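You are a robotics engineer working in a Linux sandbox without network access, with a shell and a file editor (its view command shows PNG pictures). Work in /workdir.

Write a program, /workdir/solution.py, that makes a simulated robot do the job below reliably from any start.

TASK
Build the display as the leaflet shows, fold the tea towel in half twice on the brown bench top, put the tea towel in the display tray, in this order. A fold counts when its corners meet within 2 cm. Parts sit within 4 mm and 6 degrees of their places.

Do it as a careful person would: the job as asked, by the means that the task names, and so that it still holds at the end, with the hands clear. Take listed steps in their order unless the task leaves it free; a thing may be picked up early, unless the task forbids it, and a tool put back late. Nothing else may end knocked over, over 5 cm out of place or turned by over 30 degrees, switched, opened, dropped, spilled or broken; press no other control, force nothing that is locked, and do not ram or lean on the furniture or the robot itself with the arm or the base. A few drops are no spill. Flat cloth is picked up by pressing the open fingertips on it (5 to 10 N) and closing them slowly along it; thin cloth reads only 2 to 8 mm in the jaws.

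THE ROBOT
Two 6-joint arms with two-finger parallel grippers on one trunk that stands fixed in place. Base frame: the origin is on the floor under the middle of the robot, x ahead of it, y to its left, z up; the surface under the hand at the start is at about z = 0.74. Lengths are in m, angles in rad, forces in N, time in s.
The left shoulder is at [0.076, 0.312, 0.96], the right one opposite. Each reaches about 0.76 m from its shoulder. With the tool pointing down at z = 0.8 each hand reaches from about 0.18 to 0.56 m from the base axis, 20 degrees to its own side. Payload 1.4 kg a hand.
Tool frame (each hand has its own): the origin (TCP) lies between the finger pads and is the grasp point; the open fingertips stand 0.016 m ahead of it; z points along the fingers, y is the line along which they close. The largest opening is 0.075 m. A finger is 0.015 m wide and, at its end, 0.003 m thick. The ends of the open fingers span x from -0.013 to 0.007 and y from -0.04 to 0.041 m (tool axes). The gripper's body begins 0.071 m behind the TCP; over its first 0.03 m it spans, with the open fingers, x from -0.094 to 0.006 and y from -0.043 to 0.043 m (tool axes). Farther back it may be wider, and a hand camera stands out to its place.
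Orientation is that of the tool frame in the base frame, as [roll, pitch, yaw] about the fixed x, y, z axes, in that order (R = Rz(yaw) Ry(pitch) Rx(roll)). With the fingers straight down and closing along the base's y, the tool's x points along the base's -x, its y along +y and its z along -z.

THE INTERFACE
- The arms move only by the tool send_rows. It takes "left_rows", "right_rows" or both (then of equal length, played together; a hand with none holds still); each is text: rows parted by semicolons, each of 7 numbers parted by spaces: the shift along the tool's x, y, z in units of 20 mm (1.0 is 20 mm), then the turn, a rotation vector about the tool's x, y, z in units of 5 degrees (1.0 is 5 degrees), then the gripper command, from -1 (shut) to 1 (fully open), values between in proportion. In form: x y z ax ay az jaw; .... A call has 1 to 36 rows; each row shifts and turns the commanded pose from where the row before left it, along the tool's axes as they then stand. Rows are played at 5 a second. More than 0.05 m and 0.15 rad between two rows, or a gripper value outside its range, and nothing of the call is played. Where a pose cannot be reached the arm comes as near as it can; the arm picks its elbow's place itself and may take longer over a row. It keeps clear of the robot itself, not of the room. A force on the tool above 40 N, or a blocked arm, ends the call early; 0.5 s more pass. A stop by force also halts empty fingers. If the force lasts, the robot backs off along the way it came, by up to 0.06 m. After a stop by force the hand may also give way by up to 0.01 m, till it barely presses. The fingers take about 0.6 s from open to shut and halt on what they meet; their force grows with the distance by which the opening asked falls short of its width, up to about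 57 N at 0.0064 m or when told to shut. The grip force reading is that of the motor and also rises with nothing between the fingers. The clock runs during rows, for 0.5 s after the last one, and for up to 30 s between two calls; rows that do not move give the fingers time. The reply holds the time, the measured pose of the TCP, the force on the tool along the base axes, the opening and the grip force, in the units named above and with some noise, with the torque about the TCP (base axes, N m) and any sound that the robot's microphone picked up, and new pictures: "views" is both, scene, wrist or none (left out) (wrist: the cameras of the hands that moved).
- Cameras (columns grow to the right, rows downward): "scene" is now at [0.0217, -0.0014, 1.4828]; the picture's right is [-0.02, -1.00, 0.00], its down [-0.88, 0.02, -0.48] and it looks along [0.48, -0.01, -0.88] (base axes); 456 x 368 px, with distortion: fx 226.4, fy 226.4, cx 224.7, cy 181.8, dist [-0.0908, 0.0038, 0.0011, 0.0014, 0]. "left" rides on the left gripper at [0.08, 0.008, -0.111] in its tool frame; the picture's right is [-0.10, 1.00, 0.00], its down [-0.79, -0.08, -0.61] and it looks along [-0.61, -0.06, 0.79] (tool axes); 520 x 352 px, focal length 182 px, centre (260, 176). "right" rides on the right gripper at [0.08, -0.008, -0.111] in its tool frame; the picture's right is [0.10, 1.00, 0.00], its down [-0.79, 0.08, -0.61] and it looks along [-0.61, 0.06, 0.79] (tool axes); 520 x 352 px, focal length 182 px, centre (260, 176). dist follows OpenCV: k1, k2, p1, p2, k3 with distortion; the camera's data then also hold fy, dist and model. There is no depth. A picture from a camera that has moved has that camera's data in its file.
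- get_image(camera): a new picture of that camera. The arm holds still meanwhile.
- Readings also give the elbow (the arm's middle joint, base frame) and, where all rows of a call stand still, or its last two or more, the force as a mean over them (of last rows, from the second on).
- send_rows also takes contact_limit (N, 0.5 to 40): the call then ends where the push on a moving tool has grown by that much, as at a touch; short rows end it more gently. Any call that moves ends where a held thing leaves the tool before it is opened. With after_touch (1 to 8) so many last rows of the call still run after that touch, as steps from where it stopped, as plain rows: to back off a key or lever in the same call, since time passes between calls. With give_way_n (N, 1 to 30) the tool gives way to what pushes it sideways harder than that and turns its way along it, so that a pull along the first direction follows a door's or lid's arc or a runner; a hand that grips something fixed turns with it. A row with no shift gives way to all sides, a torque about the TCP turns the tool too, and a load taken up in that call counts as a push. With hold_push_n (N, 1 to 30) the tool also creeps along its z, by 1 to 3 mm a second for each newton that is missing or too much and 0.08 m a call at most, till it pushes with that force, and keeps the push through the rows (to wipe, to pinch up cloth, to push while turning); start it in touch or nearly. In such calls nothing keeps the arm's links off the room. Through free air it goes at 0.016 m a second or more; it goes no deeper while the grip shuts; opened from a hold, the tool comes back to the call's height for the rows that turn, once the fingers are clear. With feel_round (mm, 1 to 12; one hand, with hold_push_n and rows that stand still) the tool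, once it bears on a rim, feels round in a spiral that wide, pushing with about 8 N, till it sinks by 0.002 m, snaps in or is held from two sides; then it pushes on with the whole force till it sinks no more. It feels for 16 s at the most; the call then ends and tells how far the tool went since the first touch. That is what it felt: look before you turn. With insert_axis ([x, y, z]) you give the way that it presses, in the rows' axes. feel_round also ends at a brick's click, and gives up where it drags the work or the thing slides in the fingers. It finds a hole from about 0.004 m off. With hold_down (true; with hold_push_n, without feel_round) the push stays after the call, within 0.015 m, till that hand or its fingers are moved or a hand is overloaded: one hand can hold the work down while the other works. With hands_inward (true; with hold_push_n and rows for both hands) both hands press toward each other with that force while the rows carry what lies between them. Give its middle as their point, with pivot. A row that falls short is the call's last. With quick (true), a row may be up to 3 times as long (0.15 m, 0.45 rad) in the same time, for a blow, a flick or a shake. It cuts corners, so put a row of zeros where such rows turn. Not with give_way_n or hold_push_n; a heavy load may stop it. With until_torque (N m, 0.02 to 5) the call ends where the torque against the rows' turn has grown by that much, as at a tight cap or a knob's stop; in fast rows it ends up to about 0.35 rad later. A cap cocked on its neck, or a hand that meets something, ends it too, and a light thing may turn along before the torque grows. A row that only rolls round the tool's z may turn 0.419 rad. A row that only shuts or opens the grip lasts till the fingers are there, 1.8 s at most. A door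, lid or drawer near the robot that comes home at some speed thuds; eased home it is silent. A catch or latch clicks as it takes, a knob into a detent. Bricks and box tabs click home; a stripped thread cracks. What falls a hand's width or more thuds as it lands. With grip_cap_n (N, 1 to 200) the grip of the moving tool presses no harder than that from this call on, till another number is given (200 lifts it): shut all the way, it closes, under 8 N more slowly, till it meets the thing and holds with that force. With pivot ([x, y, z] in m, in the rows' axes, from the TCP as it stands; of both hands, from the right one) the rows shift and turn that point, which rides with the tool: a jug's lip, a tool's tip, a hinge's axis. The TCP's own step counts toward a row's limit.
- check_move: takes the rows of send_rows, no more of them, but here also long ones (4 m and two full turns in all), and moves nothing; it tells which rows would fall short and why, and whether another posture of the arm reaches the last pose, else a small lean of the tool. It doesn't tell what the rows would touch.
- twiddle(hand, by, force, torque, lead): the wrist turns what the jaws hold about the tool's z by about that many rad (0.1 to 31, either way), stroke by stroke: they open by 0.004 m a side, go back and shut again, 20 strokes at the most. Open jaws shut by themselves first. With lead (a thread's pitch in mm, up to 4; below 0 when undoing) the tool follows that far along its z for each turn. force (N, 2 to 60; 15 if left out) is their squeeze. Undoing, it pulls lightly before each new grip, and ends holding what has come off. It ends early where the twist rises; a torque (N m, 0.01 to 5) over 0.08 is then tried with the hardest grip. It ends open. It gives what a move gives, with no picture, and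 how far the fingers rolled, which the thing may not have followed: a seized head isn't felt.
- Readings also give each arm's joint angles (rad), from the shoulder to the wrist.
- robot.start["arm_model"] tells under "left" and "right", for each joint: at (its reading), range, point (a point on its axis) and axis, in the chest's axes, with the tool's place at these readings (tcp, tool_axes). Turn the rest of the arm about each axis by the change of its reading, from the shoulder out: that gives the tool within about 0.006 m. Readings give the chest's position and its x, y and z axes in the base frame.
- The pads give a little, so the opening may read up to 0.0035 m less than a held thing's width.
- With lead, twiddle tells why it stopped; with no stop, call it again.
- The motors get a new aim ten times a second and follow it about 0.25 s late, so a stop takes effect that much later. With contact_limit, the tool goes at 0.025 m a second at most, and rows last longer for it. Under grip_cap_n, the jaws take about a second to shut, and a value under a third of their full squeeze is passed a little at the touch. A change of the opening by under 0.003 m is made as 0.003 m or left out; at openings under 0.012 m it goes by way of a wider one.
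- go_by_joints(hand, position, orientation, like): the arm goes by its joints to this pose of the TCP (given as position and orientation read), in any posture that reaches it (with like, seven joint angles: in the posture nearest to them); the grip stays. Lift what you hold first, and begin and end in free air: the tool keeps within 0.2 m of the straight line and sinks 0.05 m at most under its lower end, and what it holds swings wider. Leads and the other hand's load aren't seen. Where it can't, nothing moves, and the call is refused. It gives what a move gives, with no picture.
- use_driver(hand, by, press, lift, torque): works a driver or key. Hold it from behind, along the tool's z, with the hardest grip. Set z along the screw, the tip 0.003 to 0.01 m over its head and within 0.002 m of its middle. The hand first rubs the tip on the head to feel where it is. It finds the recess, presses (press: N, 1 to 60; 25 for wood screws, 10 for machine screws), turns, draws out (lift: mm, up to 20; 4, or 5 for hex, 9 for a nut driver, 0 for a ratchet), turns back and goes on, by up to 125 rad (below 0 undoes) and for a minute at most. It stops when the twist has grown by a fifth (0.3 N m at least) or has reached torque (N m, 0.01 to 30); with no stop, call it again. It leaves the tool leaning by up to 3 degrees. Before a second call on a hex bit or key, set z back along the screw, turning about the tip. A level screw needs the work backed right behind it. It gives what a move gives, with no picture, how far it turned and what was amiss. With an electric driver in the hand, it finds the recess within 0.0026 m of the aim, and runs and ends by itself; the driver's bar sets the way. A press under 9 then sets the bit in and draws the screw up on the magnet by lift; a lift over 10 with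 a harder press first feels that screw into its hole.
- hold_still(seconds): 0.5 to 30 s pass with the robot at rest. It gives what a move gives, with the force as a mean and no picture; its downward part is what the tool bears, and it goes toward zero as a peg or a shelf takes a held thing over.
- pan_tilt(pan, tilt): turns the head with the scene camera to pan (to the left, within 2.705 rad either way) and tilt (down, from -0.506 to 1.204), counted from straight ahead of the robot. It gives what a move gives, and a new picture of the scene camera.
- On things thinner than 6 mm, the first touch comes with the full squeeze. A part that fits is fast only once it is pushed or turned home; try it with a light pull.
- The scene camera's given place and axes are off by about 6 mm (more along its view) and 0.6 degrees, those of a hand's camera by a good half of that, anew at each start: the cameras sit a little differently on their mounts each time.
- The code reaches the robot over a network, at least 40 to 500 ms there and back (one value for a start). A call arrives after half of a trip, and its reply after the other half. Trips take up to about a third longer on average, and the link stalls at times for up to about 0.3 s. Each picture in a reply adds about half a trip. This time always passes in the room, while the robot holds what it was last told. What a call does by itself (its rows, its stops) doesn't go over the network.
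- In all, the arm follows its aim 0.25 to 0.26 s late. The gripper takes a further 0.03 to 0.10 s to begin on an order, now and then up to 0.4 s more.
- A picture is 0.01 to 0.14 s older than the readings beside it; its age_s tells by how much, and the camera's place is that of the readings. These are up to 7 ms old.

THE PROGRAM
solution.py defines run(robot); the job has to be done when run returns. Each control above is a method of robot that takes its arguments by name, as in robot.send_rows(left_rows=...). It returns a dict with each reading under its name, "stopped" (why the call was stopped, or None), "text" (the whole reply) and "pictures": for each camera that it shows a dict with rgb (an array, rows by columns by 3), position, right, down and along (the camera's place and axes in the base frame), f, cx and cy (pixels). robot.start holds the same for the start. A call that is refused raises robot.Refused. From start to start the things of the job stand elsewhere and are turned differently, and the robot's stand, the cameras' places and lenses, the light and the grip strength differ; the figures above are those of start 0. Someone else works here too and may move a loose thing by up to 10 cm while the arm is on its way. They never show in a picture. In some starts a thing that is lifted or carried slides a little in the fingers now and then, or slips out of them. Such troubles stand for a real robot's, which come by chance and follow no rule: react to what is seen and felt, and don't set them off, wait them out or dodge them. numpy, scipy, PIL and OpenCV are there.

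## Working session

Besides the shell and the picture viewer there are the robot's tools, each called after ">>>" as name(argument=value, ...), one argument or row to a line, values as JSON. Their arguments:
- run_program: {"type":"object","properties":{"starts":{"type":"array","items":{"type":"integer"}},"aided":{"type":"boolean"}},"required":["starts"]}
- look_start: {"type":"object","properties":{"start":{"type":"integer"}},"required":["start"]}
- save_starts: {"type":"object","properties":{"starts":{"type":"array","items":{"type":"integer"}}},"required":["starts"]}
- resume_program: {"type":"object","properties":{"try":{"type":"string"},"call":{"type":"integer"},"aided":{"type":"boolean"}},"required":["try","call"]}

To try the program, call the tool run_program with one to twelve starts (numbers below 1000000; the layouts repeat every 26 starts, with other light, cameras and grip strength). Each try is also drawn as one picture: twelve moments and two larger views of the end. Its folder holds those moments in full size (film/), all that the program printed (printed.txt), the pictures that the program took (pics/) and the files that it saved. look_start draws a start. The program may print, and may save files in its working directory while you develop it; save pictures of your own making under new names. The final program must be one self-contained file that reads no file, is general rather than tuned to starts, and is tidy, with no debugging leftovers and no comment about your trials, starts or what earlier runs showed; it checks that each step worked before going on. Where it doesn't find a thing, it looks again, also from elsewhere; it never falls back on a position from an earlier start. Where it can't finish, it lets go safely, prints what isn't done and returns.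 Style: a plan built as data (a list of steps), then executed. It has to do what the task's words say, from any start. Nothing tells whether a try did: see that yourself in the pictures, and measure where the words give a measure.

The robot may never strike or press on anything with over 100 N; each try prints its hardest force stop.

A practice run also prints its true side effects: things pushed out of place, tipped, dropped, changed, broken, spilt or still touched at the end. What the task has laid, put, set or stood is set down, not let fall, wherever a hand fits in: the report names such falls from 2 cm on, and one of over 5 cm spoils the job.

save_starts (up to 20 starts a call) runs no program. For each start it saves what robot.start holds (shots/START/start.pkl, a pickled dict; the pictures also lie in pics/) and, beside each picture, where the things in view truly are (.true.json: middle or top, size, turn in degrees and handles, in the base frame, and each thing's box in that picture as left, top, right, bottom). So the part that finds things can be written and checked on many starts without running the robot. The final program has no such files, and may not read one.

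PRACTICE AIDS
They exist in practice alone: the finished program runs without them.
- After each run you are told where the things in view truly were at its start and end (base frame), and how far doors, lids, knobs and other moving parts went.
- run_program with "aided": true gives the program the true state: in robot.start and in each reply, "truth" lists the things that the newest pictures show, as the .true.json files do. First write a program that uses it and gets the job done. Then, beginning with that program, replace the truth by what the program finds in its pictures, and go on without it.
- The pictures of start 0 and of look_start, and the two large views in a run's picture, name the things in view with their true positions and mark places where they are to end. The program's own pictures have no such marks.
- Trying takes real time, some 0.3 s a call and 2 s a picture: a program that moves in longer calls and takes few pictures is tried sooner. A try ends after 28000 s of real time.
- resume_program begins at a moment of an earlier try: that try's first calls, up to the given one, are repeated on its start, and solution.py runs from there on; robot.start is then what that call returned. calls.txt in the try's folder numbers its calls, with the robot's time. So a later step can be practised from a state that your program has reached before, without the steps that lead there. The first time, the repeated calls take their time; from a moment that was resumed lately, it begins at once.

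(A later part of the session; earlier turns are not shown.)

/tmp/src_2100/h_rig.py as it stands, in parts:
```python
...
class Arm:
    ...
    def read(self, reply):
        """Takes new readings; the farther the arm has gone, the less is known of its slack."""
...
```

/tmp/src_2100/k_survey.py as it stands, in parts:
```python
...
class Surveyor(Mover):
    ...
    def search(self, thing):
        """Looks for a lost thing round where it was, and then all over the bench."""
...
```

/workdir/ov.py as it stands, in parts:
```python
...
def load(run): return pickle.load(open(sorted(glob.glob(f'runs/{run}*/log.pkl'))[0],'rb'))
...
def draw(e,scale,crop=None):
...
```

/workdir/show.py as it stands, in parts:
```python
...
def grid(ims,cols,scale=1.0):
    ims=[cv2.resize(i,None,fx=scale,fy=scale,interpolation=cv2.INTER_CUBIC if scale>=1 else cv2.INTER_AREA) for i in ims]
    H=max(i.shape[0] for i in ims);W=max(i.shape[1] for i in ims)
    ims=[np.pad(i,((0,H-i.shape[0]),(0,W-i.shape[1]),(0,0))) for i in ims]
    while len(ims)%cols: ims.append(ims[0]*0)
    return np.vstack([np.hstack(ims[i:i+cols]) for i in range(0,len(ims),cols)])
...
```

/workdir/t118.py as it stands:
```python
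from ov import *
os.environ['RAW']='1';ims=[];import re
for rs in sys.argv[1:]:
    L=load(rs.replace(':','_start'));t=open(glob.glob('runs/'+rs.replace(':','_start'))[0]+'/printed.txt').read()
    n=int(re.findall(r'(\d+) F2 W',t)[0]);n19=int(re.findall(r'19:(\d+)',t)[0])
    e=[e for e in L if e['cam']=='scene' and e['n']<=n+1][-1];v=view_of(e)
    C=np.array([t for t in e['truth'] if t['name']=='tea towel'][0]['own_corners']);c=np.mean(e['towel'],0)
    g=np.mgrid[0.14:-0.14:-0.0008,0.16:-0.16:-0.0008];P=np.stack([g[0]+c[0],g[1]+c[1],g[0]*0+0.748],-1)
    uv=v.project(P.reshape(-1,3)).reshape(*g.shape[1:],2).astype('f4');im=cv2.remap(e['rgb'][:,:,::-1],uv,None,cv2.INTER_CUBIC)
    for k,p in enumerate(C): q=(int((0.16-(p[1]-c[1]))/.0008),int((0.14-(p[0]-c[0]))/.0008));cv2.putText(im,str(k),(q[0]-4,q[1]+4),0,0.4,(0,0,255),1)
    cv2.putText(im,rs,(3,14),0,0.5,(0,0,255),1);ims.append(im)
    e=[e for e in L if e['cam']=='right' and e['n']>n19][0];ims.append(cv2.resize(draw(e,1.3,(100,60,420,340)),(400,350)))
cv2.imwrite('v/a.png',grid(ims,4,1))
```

View /workdir/v/a.png

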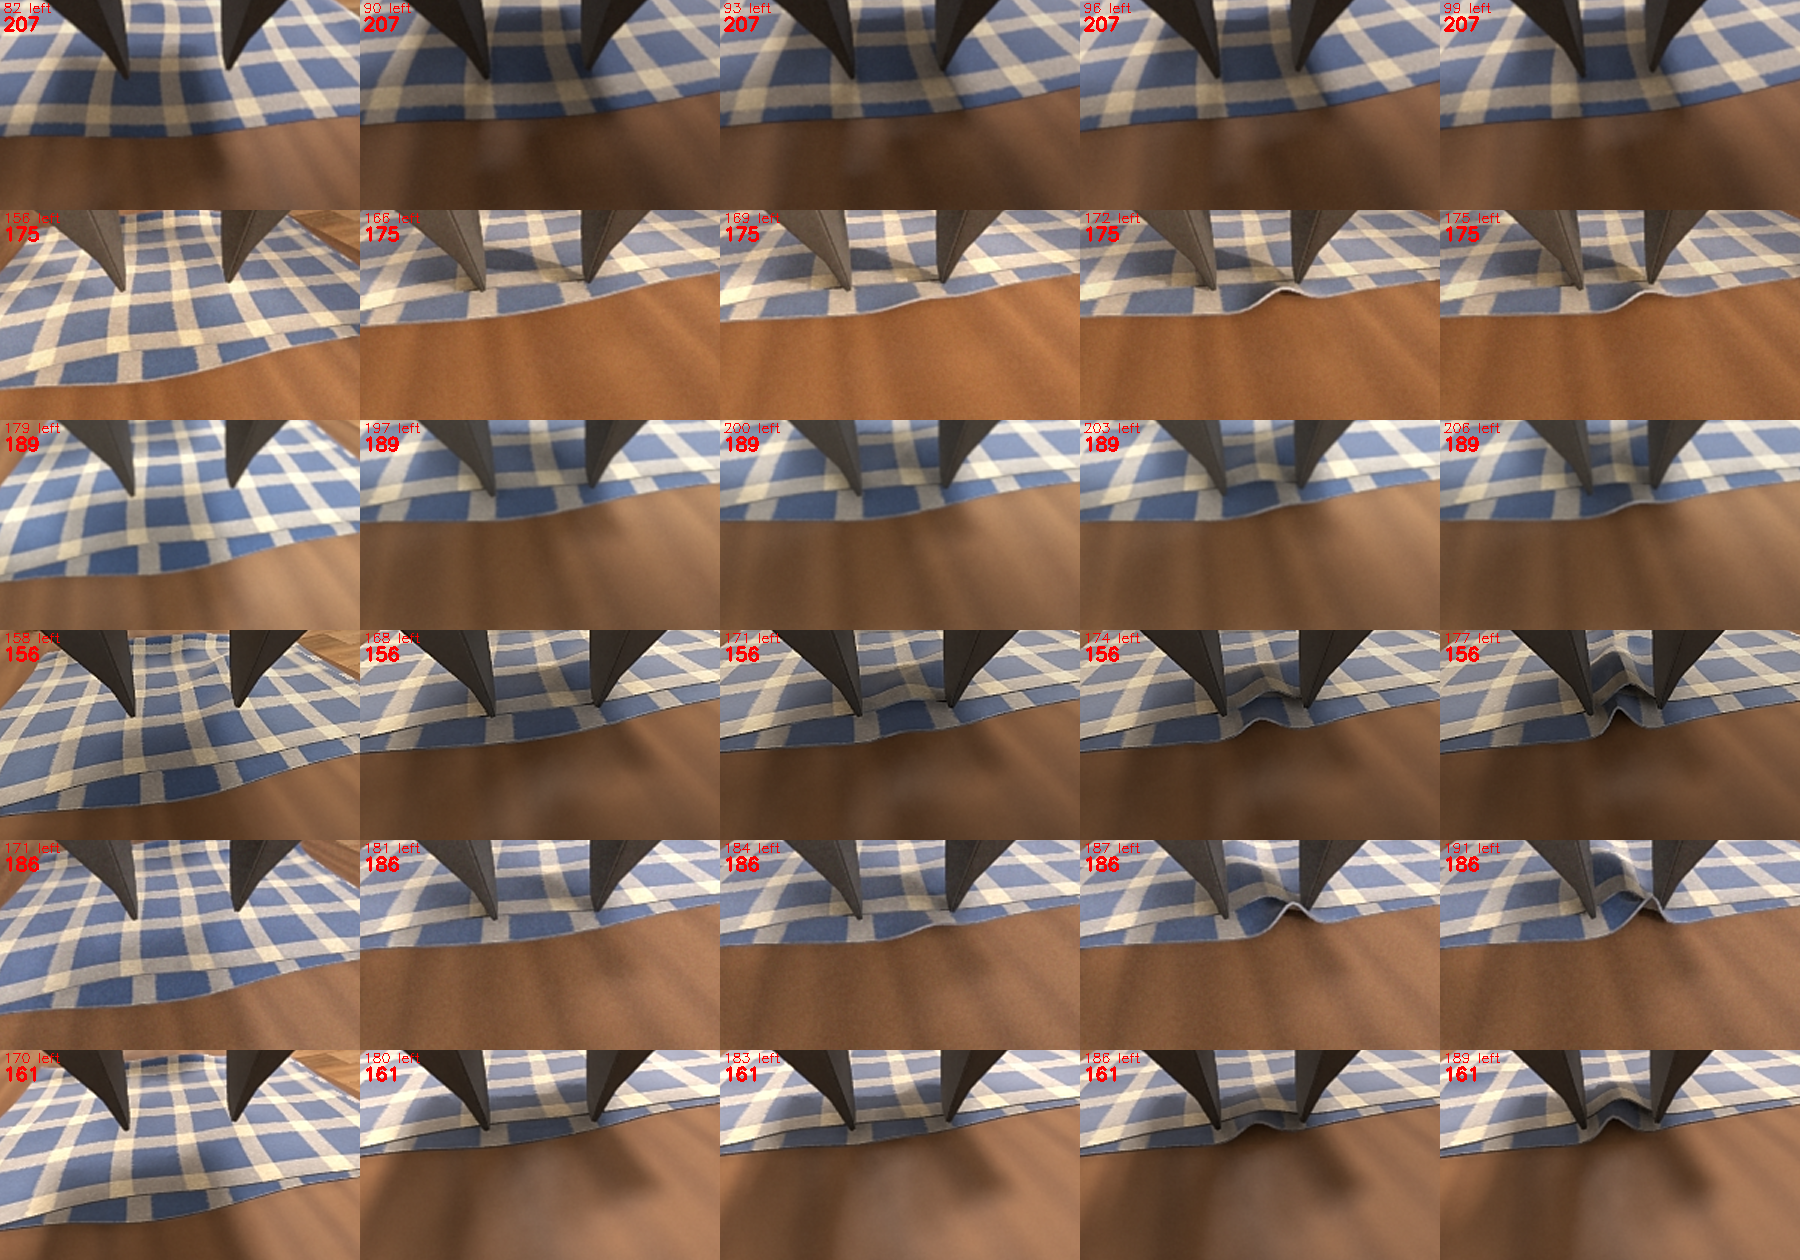

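```bash
cd /workdir; sed -i "s/n19=int(re.findall(r'19:(\\\\d+)',t)\[0\])/n19=int(re.findall(r'\\\\d+:(\\\\d+)',t)[-1])/" t118.py; python3 t118.py 058:156 058:161 058:166 058:175 056:156 056:202
```

```text
(no output)
```

View /workdir/v/a.png

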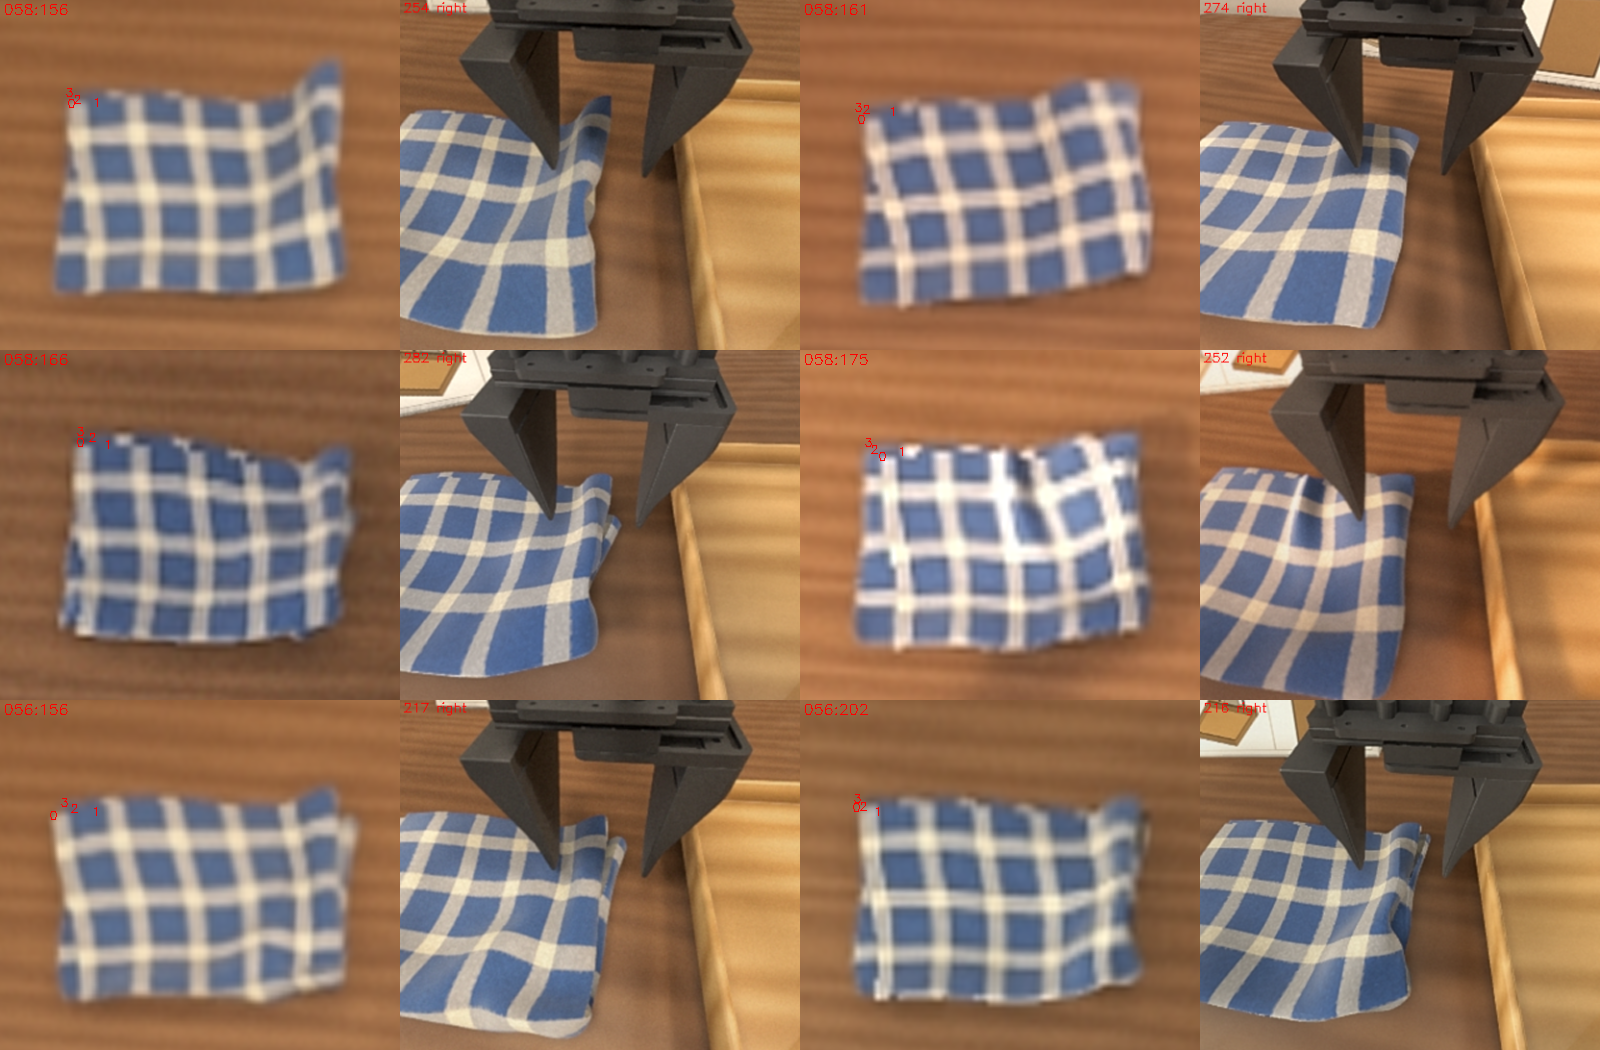

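```bash
cd /workdir; python3 - <<'E'
from ov import *
ims=[]
for r,ns in (('059_start300',(51,53,65,77)),('059_start279',(59,66,72,74))):
    L=load(r)
    for n in ns:
        e=[e for e in L if e['n']==n][0];ims.append(cv2.resize(draw(e,1.0),(470,330)))
cv2.imwrite('v/a.png',grid(ims,4,1))
E
sed -n 53,64p runs/059_start300/texts.txt | cut -c1-220; sed -n 66,73p runs/059_start279/texts.txt | cut -c1-220; cat src/l_grasps.py
```

```text
53 get_image taken
54 send_rows time_s: 102.8 | left_contact_force: [6.3, 2.7, -2.3] | left_gripper_width: 0.075 | right_contact_force: [0.5, -0.7, -1.2] | right_gripper_width: 0.0318 | left joints allow a turn about the tool's z of: [0.87
55 send_rows time_s: 103.8 | left_contact_force: [-0.8, -1.6, -1.9] | left_gripper_width: 0.075 | right_contact_force: [-0.5, -1.1, -0.5] | right_gripper_width: 0.0318 | left joints allow a turn about the tool's z of: [0
56 send_rows time_s: 104.8 | left_contact_force: [5.8, 3.9, -2.4] | left_gripper_width: 0.075 | right_contact_force: [1.1, -0.9, -1.5] | right_gripper_width: 0.0318 | left joints allow a turn about the tool's z of: [0.87
57 send_rows time_s: 105.9 | left_contact_force: [1.6, 2.0, 0.2] | left_gripper_width: 0.075 | right_contact_force: [1.1, -0.6, -1.8] | right_gripper_width: 0.0318 | left joints allow a turn about the tool's z of: [0.873
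58 send_rows time_s: 107.7 | left_contact_force: [-6.4, -2.5, 2.2] | left_gripper_width: 0.075 | right_contact_force: [0.5, -0.4, -1.2] | right_gripper_width: 0.0318 | left joints allow a turn about the tool's z of: [1.0
59 send_rows time_s: 108.7 | left_contact_force: [-7.4, -3.2, 1.3] | left_gripper_width: 0.075 | right_contact_force: [0.6, -1.3, -1.2] | right_gripper_width: 0.0318 | left joints allow a turn about the tool's z of: [1.0
60 send_rows time_s: 111.2 | left_contact_force: [-3.2, -0.7, 2.3] | left_mean force: [-4.75, -1.55, 1.58] | left_gripper_width: 0.0 | right_contact_force: [0.6, -1.2, -1.7] | right_mean force: [0.62, -0.44, -1.41] | rig
61 send_rows time_s: 114.2 | left_contact_force: [-4.1, -2.5, -0.2] | left_mean force: [-5.06, -1.83, 1.37] | left_gripper_width: 0.075 | right_contact_force: [-0.1, -0.4, -1.3] | right_mean force: [0.6, -0.66, -1.47] | 
62 send_rows time_s: 116.0 | left_contact_force: [6.7, 3.2, -1.8] | left_gripper_width: 0.075 | right_contact_force: [0.5, -0.5, -1.0] | right_gripper_width: 0.0318 | left joints allow a turn about the tool's z of: [0.87
63 send_rows time_s: 120.8 | left_contact_force: [0.6, 2.5, 2.1] | left_gripper_width: 0.075 | right_contact_force: [1.0, -0.1, -2.0] | right_gripper_width: 0.0318 | left joints allow a turn about the tool's z of: [1.92,
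64 send_rows time_s: 126.1 | left_contact_force: [2.2, 1.8, 2.4] | left_gripper_width: 0.075 | right_contact_force: [2.4, -1.9, 2.1] | right_gripper_width: 0.0318 | right joints allow a turn about the tool's z of: [2.269
66 get_image taken
67 get_image taken
68 go_by_joints time_s: 131.8 | left_contact_force: [0.0, -0.4, 0.3] | left_gripper_width: 0.0374 | right_contact_force: [-0.3, -0.7, -2.0] | right_gripper_width: 0.0318
69 send_rows time_s: 138.4 | left_contact_force: [2.3, 1.6, 1.8] | left_gripper_width: 0.0374 | right_contact_force: [0.7, -1.5, -1.2] | right_gripper_width: 0.0318 | left joints allow a turn about the tool's z of: [1.74
70 send_rows time_s: 140.3 | left_contact_force: [2.1, 1.7, 1.7] | left_mean force: [2.09, 1.65, 1.89] | left_gripper_width: 0.0374 | right_contact_force: [0.5, -1.0, -1.6] | right_mean force: [0.59, -0.76, -1.29] | righ
71 send_rows time_s: 145.1 | left_contact_force: [1.3, 3.0, 2.4] | left_gripper_width: 0.0374 | right_contact_force: [-4.8, -4.0, -0.7] | right_gripper_width: 0.0378 | right joints allow a turn about the tool's z of: [1.
72 get_image taken
73 send_rows time_s: 147.3 | left_contact_force: [2.3, 1.6, 1.0] | left_gripper_width: 0.0374 | right_contact_force: [0.5, 0.4, 1.9] | right_gripper_width: 0.0378 | right joints allow a turn about the tool's z of: [1.396


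PAD = 0.011
X_AXIS, Y_AXIS = np.eye(3)[:2]


class Grasp:
    """A way to hold a shape: the tool's pose in the shape's frame, the width held, and how awkward it is."""

    def __init__(self, T, width, cost=0.0):
        self.T, self.width, self.cost = T, width, cost
        self.aim, self.opening = T, min(OPENING, width + 0.026)

    def askew(self, angle):
        """This grasp begun at an angle, for a thing that turns into it as the fingers shut."""
        grasp = Grasp(self.T, self.width, self.cost + 1.5 + abs(angle))
        grasp.aim, grasp.opening = pose(R=rz(angle)) @ self.T, 0.06
        return grasp


def fan(point, closing, approach, tilts, width, cost):
    """Grasps with the pads at a point and the camera to either side, tilted (degrees) about the closing line."""
    out = []
    for y in (closing, -closing):
        for tilt in np.radians(tilts):
            z = rot(-y * tilt) @ approach
            T = pose(point - z * PAD, np.column_stack([np.cross(y, z), y, z]))
            out.append(Grasp(T, width, cost + 0.3 * (tilt - 0.05) ** 2))
    return out


def board_grasps(thickness, height, aside):
    """Across a board's faces from above, and across its height for when it lies flat."""
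    out = [g for x in (0, -aside, aside)
           for g in fan((x, 0, height - 0.016), Y_AXIS, -UP, range(-45, 76, 15), thickness, 0.5 * bool(x))]
    return out + [g for x in (-aside, aside) for s in (-1, 1)
                  for g in fan((x, s * (thickness / 2 - 0.008), height / 2), UP, s * Y_AXIS, range(-30, 46, 15), height, 1.0)]


def all_grasps():
    label = board_grasps(0.012, 0.046, 0.022) + fan((0, 0, 0.03), X_AXIS, -UP, range(-30, 151, 15), 0.07, 2.0)
    post = [g for a in np.arange(12) * np.pi / 12 for z, tilts in ((0.097, (0, 30, 50, 70, 90, -90)), (0.06, (-55,)))
            for g in fan((0, 0, z), rz(a) @ X_AXIS, -UP, tilts, 2 * DOWEL, 0.0)]
    hoop = fan((0, 0, 0.057), X_AXIS, -UP, range(-90, 91, 15), 0.062, 0.4)
    for a in np.radians(np.arange(-90, 91, 22.5)):
        hoop += fan(UP * 0.057 + ry(a) @ UP * 0.016, Y_AXIS, -ry(a) @ UP, (-20, 0, 20), 0.008, 0.15 * a * a)
    hoop += [g.askew(angle) for g in hoop if g.cost < 0.3 for angle in (-0.6, -0.35, 0.35, 0.6)]
    grasps = {LABEL: label, SIGN: board_grasps(0.02, 0.05, 0.035), POST: post, HOOP: hoop}
    return {shape: sorted((g for g in some if clearance(placed(PALM, g.T), placed(shape.solids, pose())) > 0.005),
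                          key=lambda g: g.cost) for shape, some in grasps.items()}


GRASPS = all_grasps()
TRAY_GRASPS = [g for point, closing, width in
               [((x, y, 0.018), X_AXIS, 0.006) for x in (-0.1145, 0.1145) for y in (-0.08, 0, 0.07)]
               + [((x, -0.159, 0.018), Y_AXIS, 0.006) for x in (-0.05, 0.05)]
               for g in fan(point, closing, -UP, range(-30, 46, 15), width, 0.0)]
```

View /workdir/v/a.png

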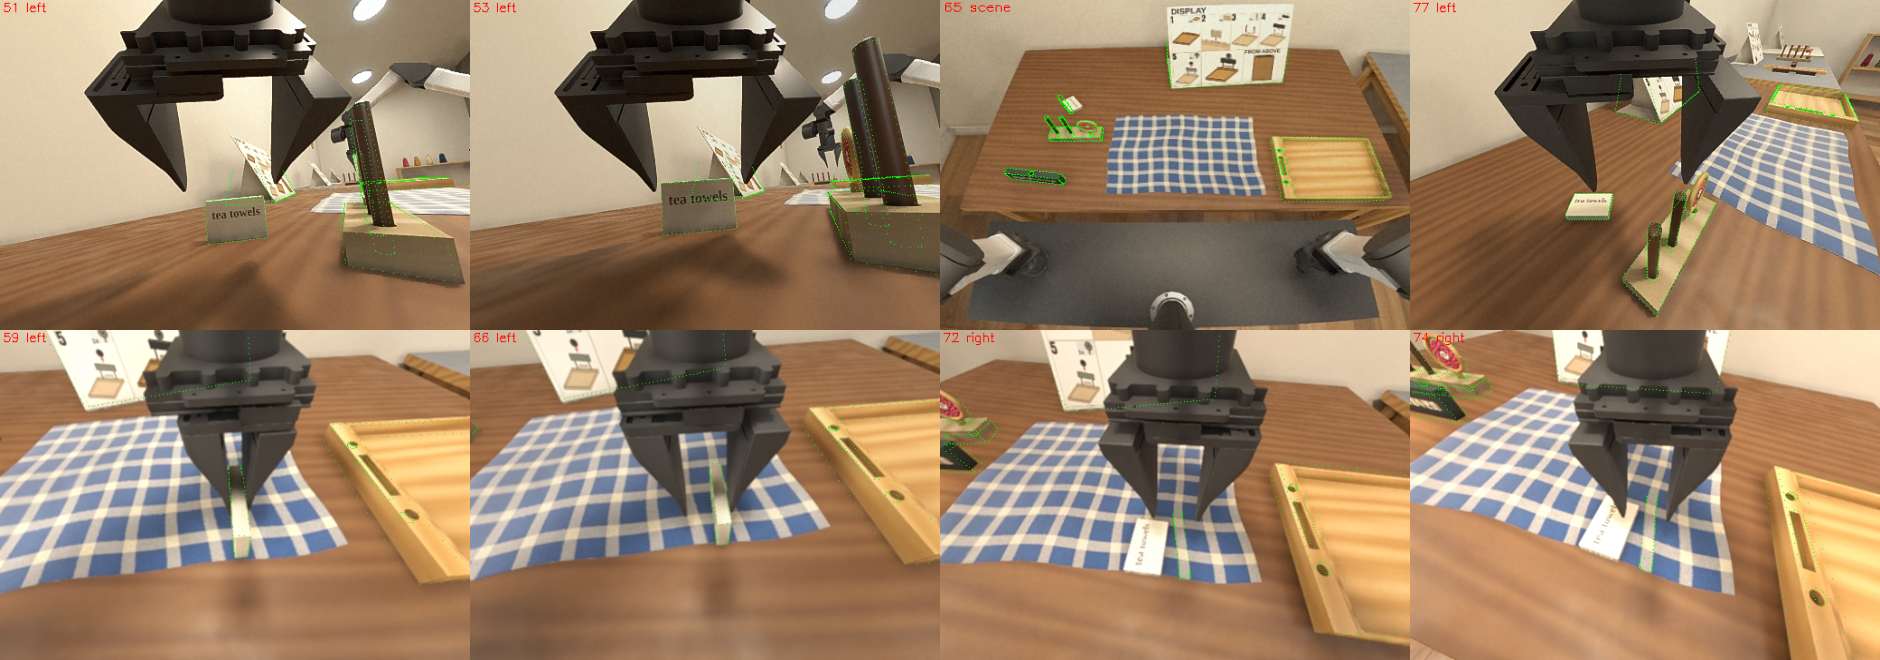

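```bash
cd /workdir; cat dry.py | head -n 90; cat src/j_moves.py; grep -n "def locate" -A32 src/k_survey.py; grep -n "def lose" -A6 src/e_belief.py
```

```text
"""dry.py SEED layouts... : kinematic dry run of the plan (perception replaced by truth plus noise)"""
from lib import *
from t18 import truth_world
import traceback
DEAD_BAND[:]=0;BACKLASH[:]=0
class Fake:
    Refused=Exception
    def __init__(s,job): s.job=job;s.n=0;s.rows=0;s.grip={h:0 for h in SIDE}
def play(rig,aims,jaws=None,**o):
    rows=rig.rows_for(aims,jaws or {});F.n+=1;F.rows+=len(next(iter(rows.values())))
    for h,r in rows.items():
        a=rig.arm[h];a.aim=a.joints.q=np.clip(r[-1][:6],Q_LOW,Q_HIGH);a.jaw=r[-1][6];a.width=max((a.jaw+1)/2*OPENING,F.grip[h])
        over=np.abs(a.aim-r[-1][:6]).max()
        if over>0.02: F.notes.append('limit %s %.2f'%(h,over))
    rig.stopped=None;return True
Rig.play=play;Arm.learn=lambda a:None
World.picture=lambda w,c:c;World.turn_head=lambda w,*a:'scene';World.orient_tray=lambda *a:None
World.see=lambda w,v,t:True
def wrapm(cls,name,before=None,after=None):
    f=getattr(cls,name)
    def g(*a,**k):
        if before: before(*a)
        r=f(*a,**k)
        if after: after(*a)
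        return r
    setattr(cls,name,g)
def noisy(job,side,thing,grasp):
    a=job.arm[side];pads=pose(UP*PAD);d=np.clip(F.rng.normal(0,1,6),-2,2)*np.r_[.002,.0003,.002,.01,.04,.01]
    thing.local=pads@step(d)@inv(pads)@thing.local
wrapm(Job,'grip',lambda j,h,t,g:F.grip.__setitem__(h,g.width),noisy)
wrapm(Job,'drag_tray',lambda j,*a:F.grip.__setitem__('right',0.006))
wrapm(Job,'let_go',lambda j,h,*a:F.grip.__setitem__(h,0))
Entry.holds=lambda *a:True
def slide(job,part,e):
    job.rig.move('right',e.over(0)@inv(part.local));ok=F.rng.random()<0.8
    if ok: job.rig.move('right',e.seat@inv(part.local))
    w=job.world;w.tray.local=w.tray.local@step(F.rng.normal(0,1,6)*np.r_[.002,.002,0,0,0,.01]);return ok
Job.slide_in=slide
for nm in 'pick set_down hand_over insert drag_tray'.split():
    wrapm(Job,nm,lambda j,*a,nm=nm:F.notes.append(nm[0]+''.join(x[0].upper() for x in a if isinstance(x,str))+('' if j.care==1 else '(%.1f)'%j.care)))
def dry(n,seed,first=4,last=99):
    global F
    w,job=truth_world(n);F=Fake(job);F.rng=np.random.default_rng([seed,n]);F.notes=[];t0=time.time()
    for h,a in w.arm.items():
        T=a.tool;a.joints.local=np.radians(F.rng.normal(0,1,6)*[.25,1,1.7,3,1.2,2.5]);a.joints.q=a.aim=a.solve(T);a.width=OPENING;a.jaw=1
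        a.joints.parent.local=pose(F.rng.normal(0,.006,3))
    try:
        for name,f,*a in make_plan(job)[first:last+1]: F.notes.append('|');f(*a)
    except Exception as e: F.notes.append('FAIL '+repr(e)+' < '.join(f.name for f in traceback.extract_tb(e.__traceback__)[::-1][:5]))
    print(n,' '.join(F.notes),'%.0fs'%(time.time()-t0),flush=True);return job
if __name__=='__main__':
    for n in map(int,sys.argv[2:]): dry(n,int(sys.argv[1]))


OTHER = {"left": "right", "right": "left"}
SIGHT = np.array([-np.sin(0.26), 0, np.cos(0.26)])
EYE = np.array([0.08, 0, -0.111])


def viewpoint(target, distance, heading, tilt, aside=0.0):
    """The tool pose at which the hand's camera sees a target just past the fingers, or to one side of them."""
    R = tool_axes(heading, tilt)
    return pose(target - R @ SIGHT * distance, rz(aside) @ R) @ pose(-EYE)


def drawn_back(T, distance):
    return T @ pose([0, 0, -distance])


def grow_trees(start, goal, passable):
    """Joint angles that lead from start to goal, found by growing a tree from each end; or None."""
    rng, trees = np.random.default_rng(0), [[[start]], [[goal]]]
    low = np.maximum(np.minimum(start, goal) - 0.8, Q_LOW + (0.05, 0.05, 0.45, 0.05, 0.05, 0.05))
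    high = np.minimum(np.maximum(start, goal) + 0.8, Q_HIGH - 0.05)

    def nearest(tree, q):
        return min(tree, key=lambda branch: np.linalg.norm((branch[-1] - q) * (3, 3, 2, 1, 1, 0.7)))

    for k in range(500):
        aim = rng.uniform(low, high)
        branch = nearest(trees[k % 2], aim)
        q = branch[-1] + (aim - branch[-1]) * rng.uniform(0.05, 0.5)
        if passable(branch[-1], q):
            trees[k % 2].append(branch + [q])
            other = nearest(trees[1 - k % 2], q)
            if passable(q, other[-1]):
                way, stops = (branch + [q] + other[::-1])[::1 - 2 * (k % 2)], [start]
                while len(way) > 1:
                    way = way[next((j for j in range(len(way) - 1, 1, -1) if passable(way[0], way[j])), 1):]
                    stops.append(way[0])
                return stops
    return None


class Mover:
    """Moves the arms through the room without touching what is known to be there."""

    def __init__(self, world):
        self.world, self.rig, self.arm = world, world.rig, world.arm
        self.care = 1.0

    def held(self, side):
        return [thing for thing in self.world.things if thing.parent is self.arm[side].hand]

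    def obstacles(self, side, ignore=(), other_arm=True):
        other, held = self.arm[OTHER[side]], self.held(side)
        things = [s for thing in self.world.things if thing not in ignore and thing not in held for s in thing.solids]
        return things + BENCH + BEAM + (other.solids(other.q, other.width) if other_arm else [])

    def room(self, side, q, obstacles, width=None, enough=0.03, load=True):
        """The least distance of the arm, and what it holds, from the obstacles at these joint angles."""
        arm = self.arm[side]
        solids = arm.solids(q, arm.width if width is None else width)
        held = [s for thing in self.held(side) if load for s in placed(thing.shape.solids, arm.tool_at(q) @ thing.local)]
        return min(clearance(solids[:-1] + held, obstacles, enough), clearance(solids[:-3] + held, solids[-1:], enough))

    def fits(self, side, T, obstacles, margin, ease=0.1, **options):
        """Whether a pose keeps its margins to obstacles and limits; both shrink with `care` when a plan is hard to find."""
        arm, margin = self.arm[side], max(margin * self.care, 0.0005)
        return arm.ease(T) > ease * self.care and self.room(side, arm.solve(T), obstacles, enough=margin, **options) >= margin

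    def within_reach(self, side, T):
        """The pose, drawn in toward the shoulder as far as needed."""
        inward = unit((arm_base(side) - T[:3, 3]) * (1, 1, 0))
        for _ in range(20):
            if self.arm[side].ease(T) > 0.1:
                break
            T = shifted(T, inward * 0.015)
        return T

    def route(self, side, T):
        """A clear way to a pose, as joint angles, or None."""
        arm, obstacles = self.arm[side], self.obstacles(side)
        ends, poses = [arm.q, arm.need(T)], [arm.tool, T]
        rooms = [self.room(side, q, obstacles) for q in ends]

        def steps(a, b):
            count = 1 + int(max(gap(arm.tool_at(a), arm.tool_at(b))[0] / 0.025, np.abs(b - a).max() / 0.1))
            return list(np.linspace(a, b, count + 1)[1:])

        def clear(q):
            away = [np.dot(gap(arm.tool_at(q), P), (1, 0.05)) for P in poses]
            need = min(margin, *(room - 0.003 + 12 * margin * d for room, d in zip(rooms, away)))
            return self.room(side, q, obstacles, enough=max(need, 0.001)) >= need

        def passable(a, b):
            path = steps(a, b)
            return all(clear(q) for q in path[3::4] + path[1::4] + path[::2])

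        for margin in (0.025, 0.012):
            stops = None
            for lifts in ((), (0.04, 0.04), (0.1, 0.03), (0.03, 0.1), (0.1, 0.1), (0.17, 0.17)):
                detour = [self.within_reach(side, shifted(P, UP * lift)) for P, lift in zip(poses, lifts)]
                if all(arm.ease(P) > 0.02 for P in detour):
                    way = [ends[0], *map(arm.solve, detour), ends[1]]
                    if all(map(passable, way, way[1:])):
                        stops = way
                        break
            stops = stops or grow_trees(*ends, passable)
            if stops:
                return [q for a, b in zip(stops, stops[1:]) for q in steps(a, b)]
        return None

    def go(self, side, T):
        """Goes to a pose through free air."""
        arm = self.arm[side]
        for _ in range(2):
            if not arm.aim_known:
                self.rig.resync(side)
            path = self.route(side, T)
            if path is None:
                raise Trouble(f"no clear way for the {side} arm")
            before = path[-2] if len(path) > 1 else arm.q
            path[-1:] = [before + (path[-1] - before) * share for share in (0.6, 0.9, 1.0)]
            if not self.rig.track({side: path}):
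                raise Trouble(f"something has left the {side} hand")
            if arm.aim_known:
                return
        raise Trouble(f"the {side} arm does not follow its aim")

    def park(self, side):
        """Takes a hand out to its own side, clear of the head's view."""
        self.go(side, pose([0.36, -0.56 * SIDE[side], 1.1], tool_axes(-0.35 * SIDE[side], 1.3)))

    def make_way(self, side, place):
        """Parks a hand that is near a place where the other one is to work."""
        if np.linalg.norm((self.arm[side].tool[:3, 3] - place)[:2]) < 0.35:
            self.park(side)

    def viewpoints(self, side, target, wishes, more_obstacles=()):
        """Clear poses near the wished (distance, heading from the shoulder's, tilt) that look at a target."""
        outward, obstacles = heading_of(target - arm_base(side)), self.obstacles(side) + list(more_obstacles)
        for distance, heading, tilt in wishes:
            for more in (0, 0.04, 0.08, 0.14):
                T = self.within_reach(side, viewpoint(target, distance + more, outward + heading, tilt + more))
                if self.fits(side, T, obstacles, 0.03):
                    yield T
                    break
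119:    def locate(self, thing):
120-        """Makes sure with the head's camera, or else with a hand's, where a thing is."""
121-        for attempt in range(3 * thing.known):
122-            for side in SIDE:
123-                if attempt == 1 and not self.held(side):
124-                    self.park(side)
125-            with suppress(Missing):
126-                return self.confirm("scene" if attempt < 2 else self.look_closely(thing.middle, CALIBRATION_VIEWS), thing)
127-        self.search(thing)
128-
129-    def search(self, thing):
130-        """Looks for a lost thing round where it was, and then all over the bench."""
131-        world, last = self.world, np.r_[thing.middle[:2], BENCH_Z]
132-        places = lattice((world.front + 0.15, world.front + 0.42), (-0.48, 0.48), (BENCH_Z, BENCH_Z), (2, 4, 1))
133-        for place in [last, *sorted(places, key=lambda place: np.linalg.norm(place - last))]:
134-            thing.lose()
135-            camera = self.look_closely(place, [(0.33, heading, 0.25) for heading in (0, 0.6, -0.6)])
136-            if world.find(world.picture(camera), thing, place, 0.3, any_way=True):
137-                if self.look(self.look_closely(thing.middle, CALIBRATION_VIEWS[1:]), [thing]):
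138-                    if thing.shape in LETTERING:
139-                        view = self.face(camera, thing)
140-                        world.see(view, thing)
141-                        world.orient_board(view, thing)
142-                    return
143-        thing.lose()
144-        raise Trouble(f"the {thing.name} is not to be found")
```

```bash
cd /workdir; sed -n 95,222p src/h_rig.py; sed -n 40,60p runs/058_start159/texts.txt | cut -c1-200; sed -n 40,62p runs/058_start159/calls.txt
```

```text
        return self.joints.parent.T @ fk(self.side, q + self.joints.local) @ self.hand.local

    def solids(self, q, width):
        """The hand's and the links' solids at these joint angles; the upper arm comes last."""
        base = self.joints.parent.T
        return (hand_solids(self.side, self.tool_at(q), width)
                + [(s, base @ T) for s, T in link_solids(self.side, q + self.joints.local)])

    def aims_for(self, qs):
        """Aims that lead each joint by its friction band, so that the arm itself follows qs."""
        aims, here, self.way = [], self.q, np.zeros(6)
        idle = np.radians(0.12)
        lead = np.clip(self.aim - self.q, self.band[0] + idle, self.band[1] - idle)
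        for q in qs:
            going = np.abs(q - here) > np.radians(0.07)
            way = np.where(going, np.sign(q - here), self.way)
            self.way, self.turned = way, np.where(way != self.way, here, self.turned)
            here = np.where(going, q, here)
            aim = here + np.where(self.way == 0, lead, np.where(self.way > 0, self.band[1], self.band[0]))
            aims.append(np.clip(aim, Q_LOW + 0.005, Q_HIGH - 0.005))
        return aims

    def learn(self):
        """After a move through free air, the lead of each joint that was to move shows its band's edge."""
        self.aim_known &= np.abs(self.aim - self.q).max() < np.radians(3.5)
        for edge, way in enumerate((-1, 1)):
            change = np.where(self.way == way, self.aim - self.q - self.band[edge], 0)
            self.band[edge] += change
            self.band[1 - edge] += 0.4 * change
        self.band = np.clip(self.band, DEAD_BAND - np.radians(0.9), DEAD_BAND + np.radians(0.9))


class Rig:
    """Both arms and the calls that move them."""

    def __init__(self, robot, belief):
        self.robot = robot
        self.arm = {side: Arm(side, belief, robot.start) for side in SIDE}
        self.stopped, self.slipped = None, False

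    def take(self, reply):
        for arm in self.arm.values():
            arm.read(reply)
        self.stopped, self.slipped = reply["stopped"], "held thing left" in str(reply["stopped"])
        return reply

    def rows_for(self, aims, jaws):
        """Joint aims and jaw commands, cut into steps that the robot accepts."""
        count = max(len(a) for a in aims.values())
        tracks, rows = {}, {side: [] for side in aims}
        for side, a in aims.items():
            arm = self.arm[side]
            j = list(jaws.get(side, [arm.jaw]))
            tracks[side] = [np.r_[arm.aim, arm.jaw]] + [np.r_[a[min(k, len(a) - 1)], j[min(k, len(j) - 1)]]
                                                        for k in range(count)]
        for k in range(count):
            gaps = [gap(fk(side, t[k]), fk(side, t[k + 1])) for side, t in tracks.items()]
            parts = 1 + int(max(max(d / 0.042, a / 0.13) for d, a in gaps))
            for side, t in tracks.items():
                rows[side] += list(np.linspace(t[k], t[k + 1], parts + 1)[1:])
        return rows

    def play(self, aims, jaws=None):
        """Sends joint aims, one list per arm. Returns whether all were played; a thing that leaves a hand ends them."""
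        rows = self.rows_for(aims, jaws or {})
        for first in range(0, len(rows[next(iter(rows))]), 36):
            text = {}
            for side in rows:
                poses = [fk(side, self.arm[side].aim)] + [fk(side, row) for row in rows[side][first:first + 36]]
                lines = []
                for A, B, row in zip(poses, poses[1:], rows[side][first:]):
                    D = inv(A) @ B
                    numbers = [*(D[:3, 3] / 0.02), *(rotvec(D[:3, :3]) / np.radians(5)), np.clip(row[6], -1, 1)]
                    lines.append(" ".join(f"{v:.5f}" for v in numbers))
                text[side + "_rows"] = "; ".join(lines)
            reply = self.take(self.robot.send_rows(**text))
            for side in rows:
                arm, last = self.arm[side], rows[side][first:first + 36][-1]
                arm.aim, arm.jaw = last[:6], last[6]
                if self.stopped or f"{side} hand out of reach" in reply["text"]:
                    arm.aim, arm.aim_known = arm.q, arm.aim_known and self.slipped
            if self.slipped:
                return False
            if self.stopped:
                raise Trouble(self.stopped)
        return True

    def resync(self, side):
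        """Gives the arm its own place as its aim, after a call that left the aim unknown."""
        arm = self.arm[side]
        q, M = arm.q, fk(side, arm.q)
        angles = Rotation.from_matrix(M[:3, :3]).as_euler("xyz")
        self.take(self.robot.go_by_joints(hand=side, position=M[:3, 3].tolist(), orientation=angles.tolist(),
                                          like=np.insert(q, 2, 0.0).tolist()))
        arm.aim, arm.aim_known, arm.band = q, True, DEAD_BAND.copy()

    def track(self, paths, jaws=None, free=True):
        """Moves the arms through lists of joint angles; `free` says that they touch nothing."""
        aims = {side: self.arm[side].aims_for(qs) for side, qs in paths.items()}
        done = self.play({side: a + a[-1:] for side, a in aims.items()}, jaws)
        if done and free:
            for side in paths:
                self.arm[side].learn()
        return done

    def follow(self, paths, **options):
        """Moves the tools through lists of poses."""
        return self.track({side: [self.arm[side].need(T) for T in poses] for side, poses in paths.items()}, **options)

    def move(self, side, T, stride=0.02, turn=0.1, **options):
        return self.follow({side: line(self.arm[side].tool, T, stride, turn)}, **options)

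    def settle(self, goals, within=0.001, tries=4):
        """Corrects small misses of the tools in free air."""
        for _ in range(tries):
            off = {side: [T] for side, T in goals.items() if np.dot(gap(self.arm[side].tool, T), (1, 0.06)) > within}
            if not off:
                return
            self.follow(off)

    def work_jaws(self, widths, rest=3):
        """Takes the jaws through lists of widths while the arms hold still."""
        return self.play({side: [self.arm[side].aim] * (len(steps) + rest) for side, steps in widths.items()},
                         {side: [jaw_for(width) for width in steps] for side, steps in widths.items()})

    def set_jaws(self, widths, rows=1, rest=3):
        return self.work_jaws({side: np.linspace((self.arm[side].jaw + 1) * OPENING / 2, width, rows + 1)[1:]
                               for side, width in widths.items()}, rest)
40 send_rows time_s: 86.2 | left_contact_force: [-2.5, 0.1, -0.8] | left_mean force: [-2.87, -0.33, -0.31] | left_gripper_width: 0.0751 | right_contact_force: [4.9, -3.6, 0.4] | right_mean force: [2.3
41 send_rows time_s: 91.9 | left_contact_force: [-2.0, 0.2, 0.1] | left_gripper_width: 0.0751 | right_contact_force: [-0.4, -1.6, 0.1] | right_gripper_width: 0.0057 | right hand out of reach, approach
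42 send_rows time_s: 94.6 | left_contact_force: [-2.1, 1.0, -0.2] | left_mean force: [-2.49, -0.29, 0.0] | left_gripper_width: 0.0751 | right_contact_force: [1.6, -2.1, -1.4] | right_mean force: [1.69
43 send_rows time_s: 95.5 | left_contact_force: [-2.4, -0.5, 0.4] | left_gripper_width: 0.0751 | right_contact_force: [2.3, -2.0, -1.6] | right_gripper_width: 0.0254 | right hand out of reach, approac
44 send_rows time_s: 99.4 | left_contact_force: [3.6, 1.2, 2.6] | left_gripper_width: 0.0751 | right_contact_force: [2.1, -1.2, -1.7] | right_gripper_width: 0.0254 | left joints allow a turn about the
45 send_rows time_s: 101.5 | left_contact_force: [2.0, 1.9, 1.2] | left_mean force: [2.28, 1.49, 2.08] | left_gripper_width: 0.0751 | right_contact_force: [1.9, -2.4, -2.4] | right_mean force: [1.56, 
46 send_rows time_s: 102.4 | left_contact_force: [2.3, 1.2, 2.1] | left_gripper_width: 0.0751 | right_contact_force: [1.8, -1.7, -1.3] | right_gripper_width: 0.0454 | right hand out of reach, approach
47 send_rows time_s: 104.0 | left_contact_force: [1.2, -0.7, 2.0] | left_gripper_width: 0.0751 | right_contact_force: [1.7, -2.2, -1.3] | right_gripper_width: 0.0454 | left joints allow a turn about t
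48 send_rows time_s: 106.3 | left_contact_force: [0.9, -0.8, 2.5] | left_mean force: [0.47, -0.41, 1.78] | left_gripper_width: 0.0751 | right_contact_force: [2.5, -1.8, -1.1] | right_mean force: [1.41
49 send_rows time_s: 107.2 | left_contact_force: [0.4, 0.0, 1.7] | left_gripper_width: 0.0751 | right_contact_force: [1.5, -2.5, -1.5] | right_gripper_width: 0.0653 | right hand out of reach, approach
50 send_rows time_s: 108.7 | left_contact_force: [-0.5, 0.8, -2.3] | left_gripper_width: 0.0751 | right_contact_force: [1.9, -1.5, -1.1] | right_gripper_width: 0.0653 | left joints allow a turn about 
51 send_rows time_s: 110.7 | left_contact_force: [-0.7, 0.3, -2.7] | left_mean force: [0.26, 0.34, -2.51] | left_gripper_width: 0.0751 | right_contact_force: [0.9, -2.1, -1.2] | right_mean force: [1.6
52 send_rows time_s: 111.7 | left_contact_force: [-0.2, 0.2, -2.2] | left_gripper_width: 0.0751 | right_contact_force: [0.8, -2.4, -1.3] | right_gripper_width: 0.0724 | right hand out of reach, approa
53 send_rows time_s: 113.2 | left_contact_force: [-0.8, -2.6, -3.2] | left_gripper_width: 0.0751 | right_contact_force: [1.8, -1.9, -1.2] | right_gripper_width: 0.0724 | left joints allow a turn about
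54 pan_tilt time_s: 116.3 | left_contact_force: [-1.2, -1.8, -2.4] | left_gripper_width: 0.0751 | right_contact_force: [0.8, -2.0, -1.1] | right_gripper_width: 0.0724
40 86.2 s send_rows
41 91.9 s send_rows
42 94.6 s send_rows
43 95.5 s send_rows
44 99.4 s send_rows
45 101.5 s send_rows
46 102.4 s send_rows
47 104.0 s send_rows
48 106.3 s send_rows
49 107.2 s send_rows
50 108.7 s send_rows
51 110.7 s send_rows
52 111.7 s send_rows
53 113.2 s send_rows
54 116.3 s pan_tilt
```

```bash
cd /workdir; sed -n 41,44p runs/058_start159/texts.txt | sed 's/left_contact[^|]*|//; s/left_[^|]*|//g' | cut -c1-700; sed -n 40,94p src/h_rig.py; grep -h "out of reach" runs/05[2-9]*/texts.txt | grep -o "[a-z]* hand out of reach[^|]*" | sed 's/[0-9.]\+/N/g' | sort | uniq -c | sort -rn | head
```

```text
41 send_rows time_s: 91.9 |   right_contact_force: [-0.4, -1.6, 0.1] | right_gripper_width: 0.0057 | right hand out of reach, approached as far as the arm can: row 25 (row 25: the arm would meet the robot's body; short by 0.01 m and 0.052 rad) | right joints allow a turn about the tool's z of: [2.094, -2.094]
42 send_rows time_s: 94.6 |    right_contact_force: [1.6, -2.1, -1.4] | right_mean force: [1.69, -1.65, -1.29] | right_gripper_width: 0.0254 | right joints allow a turn about the tool's z of: [2.094, -2.094]
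43 send_rows time_s: 95.5 |   right_contact_force: [2.3, -2.0, -1.6] | right_gripper_width: 0.0254 | right hand out of reach, approached as far as the arm can: row 1 (row 1: the arm would meet the robot's body; short by 0.013 m and 0.052 rad) | right joints allow a turn about the tool's z of: [2.094, -2.094]
44 send_rows time_s: 99.4 |   right_contact_force: [2.1, -1.2, -1.7] | right_gripper_width: 0.0254 | left joints allow a turn about the tool's z of: [1.745, -2.269]
        self.read(start)

    @property
    def q(self):
        return self.joints.q

    @property
    def tool(self):
        return self.hand.T

    def read(self, reply):
        """Takes new readings; the farther the arm has gone, the less is known of its slack."""
        motors = joint_readings(reply, self.side)
        q = self.turned = np.clip(self.turned, motors - BACKLASH, motors + BACKLASH)
        gone = np.linalg.norm(q - self.q)
        if gone > 0.003:
            keep = np.exp(-gone / 0.7)
            self.hand.local = blend(pose(), self.hand.local, keep)
            self.belief.forget(self.hand, SLACK * (1.02 - keep ** 2), keep)
        self.joints.q = q
        self.width = reply[self.side + "_gripper_width"]
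        self.force = np.array(reply[self.side + "_contact_force"])

    def solve(self, T):
        """The motor readings at which the tool truly stands at T, or None."""
        q = ik(self.side, inv(self.joints.parent.T) @ T @ inv(self.hand.local))
        return None if q is None else q - self.joints.local

    def need(self, T):
        """The motor readings for a pose, or for one a little nearer where the arm is too short."""
        for nearer in np.arange(0, 0.025, 0.002):
            q = self.solve(shifted(T, unit(arm_base(self.side) - T[:3, 3]) * nearer))
            if q is not None:
                return q
        raise Trouble(f"the {self.side} arm cannot reach {T[:3, 3].round(3)}")

    def pressing(self, T, point, force):
        """The joint angles to aim at, so that the tool, held up at T by a touch at a point, presses with this force."""
        q, local = self.need(T), apply(inv(T), point)
        levers = np.array([apply(self.tool_at(q + turn), local) - apply(self.tool_at(q), local) for turn in np.eye(6) * 1e-5])
        return q + levers @ force / 1e-5 / STIFFNESS

    def ease(self, T):
        """How far (rad) the arm stays from its limits and from full stretch with the tool at T."""
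        q = self.solve(T)
        if q is None:
            return -1.0
        return min((q - Q_LOW).min(), (Q_HIGH - q).min(), 0.5 * (q[2] - FORE_BEND - 0.15))

    def comfort(self, T):
        """Rates a pose: higher away from the limits and with a straighter wrist."""
        ease = self.ease(T)
        return ease if ease < 0 else min(ease, 0.35) - 0.05 * np.abs(self.solve(T)[4:] - (np.pi / 2, 0)).sum()

    def tool_at(self, q):
     40 right hand out of reach, approached as far as the arm can: row N (row N: the arm would meet the robot's body; short by N m and N rad) 
     16 left hand out of reach, approached as far as the arm can: row N (row N: the arm would meet the other arm; short by N m and N rad) 
      3 right hand out of reach, approached as far as the arm can: row N (row N: the arm would meet the other arm; short by N m and N rad) 
      2 left hand out of reach, approached as far as the arm can: row N (row N: the arm can't take that pose from this posture; short by N m and N rad) 
      1 right hand out of reach, approached as far as the arm can: row N (row N: the arm can't take that pose from this posture; short by N m and N rad) 
```

```bash
cd /workdir; grep "out of reach" runs/059_start279/texts.txt | sed 's/ time_s.*| \([a-z]* hand out\)/ \1/' | cut -c1-200; python3 - <<'E'
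import glob,re
for d in sorted(glob.glob('runs/05[6-9]_*')):
    st=[(int(b),int(a)) for a,b in re.findall(r'(?<![\d/,.\-])(\d\d?):(\d+)',open(d+'/printed.txt').read())]
    o=[]
    for l in open(d+'/texts.txt'):
        m=re.search(r'(\w+) hand out of reach.*?\(row \d+: (.*?); short by ([\d.]+) m and ([\d.]+)',l)
        if m: n=int(l.split()[0]);o.append('s%s@%d %s %s %s'%(max([s for s in st if s[0]<n] or [(0,0)])[1],n,m[1][0],m[2][-9:],m[3]))
    if o: print(d[5:],o[:6])
E
grep -n "def lose" -B2 -A6 src/*.py; grep -n "^BEAM" -A2 src/*.py
```

```text
64 send_rows left hand out of reach, approached as far as the arm can: row 1 (row 1: the arm can't take that pose from this posture; short by 0.0 m and 0.052 rad) | right_contact_force: [0.6, -1.0, -1
057_start159 ["s11@41 r ot's body 0.01", "s11@43 r ot's body 0.012"]
057_start175 ['s16@183 l s posture 0.0']
058_start156 ['s16@157 l other arm 0.01']
058_start159 ["s11@41 r ot's body 0.01", "s11@43 r ot's body 0.013", "s11@46 r ot's body 0.015", "s11@49 r ot's body 0.014", "s11@52 r ot's body 0.014"]
058_start202 ["s16@269 r ot's body 0.01", "s16@271 r ot's body 0.023", "s16@272 r ot's body 0.017", "s16@273 r ot's body 0.014", "s16@275 r ot's body 0.026", "s16@324 r ot's body 0.014"]
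059_start265 ['s9@362 r other arm 0.014']
059_start279 ['s5@64 l s posture 0.0']
059_start296 ["s9@442 r ot's body 0.013", "s9@444 r ot's body 0.012", "s9@452 r ot's body 0.011", "s9@454 r ot's body 0.008"]
src/i_world.py-23-        self.known, self.play = True, play
src/i_world.py-24-
src/i_world.py:25:    def lose(self):
src/i_world.py-26-        self.put(None, self.T, STANDING, STANDING)
src/i_world.py-27-        self.known = False
src/i_world.py-28-
src/i_world.py-29-    @property
src/i_world.py-30-    def solids(self):
src/i_world.py-31-        return placed(self.shape.solids, self.T) if self.known else []
src/f_shapes.py:88:BEAM = [(slabs((-0.12, 0.158, -0.42, 0.42, 0.815), (-0.12, 0.158, -0.42, 0.42, 0.892)), pose()),
src/f_shapes.py-89-        (rod((-0.03, 0, 0.89), (-0.03, 0, 1.45), 0.05), pose())]
```

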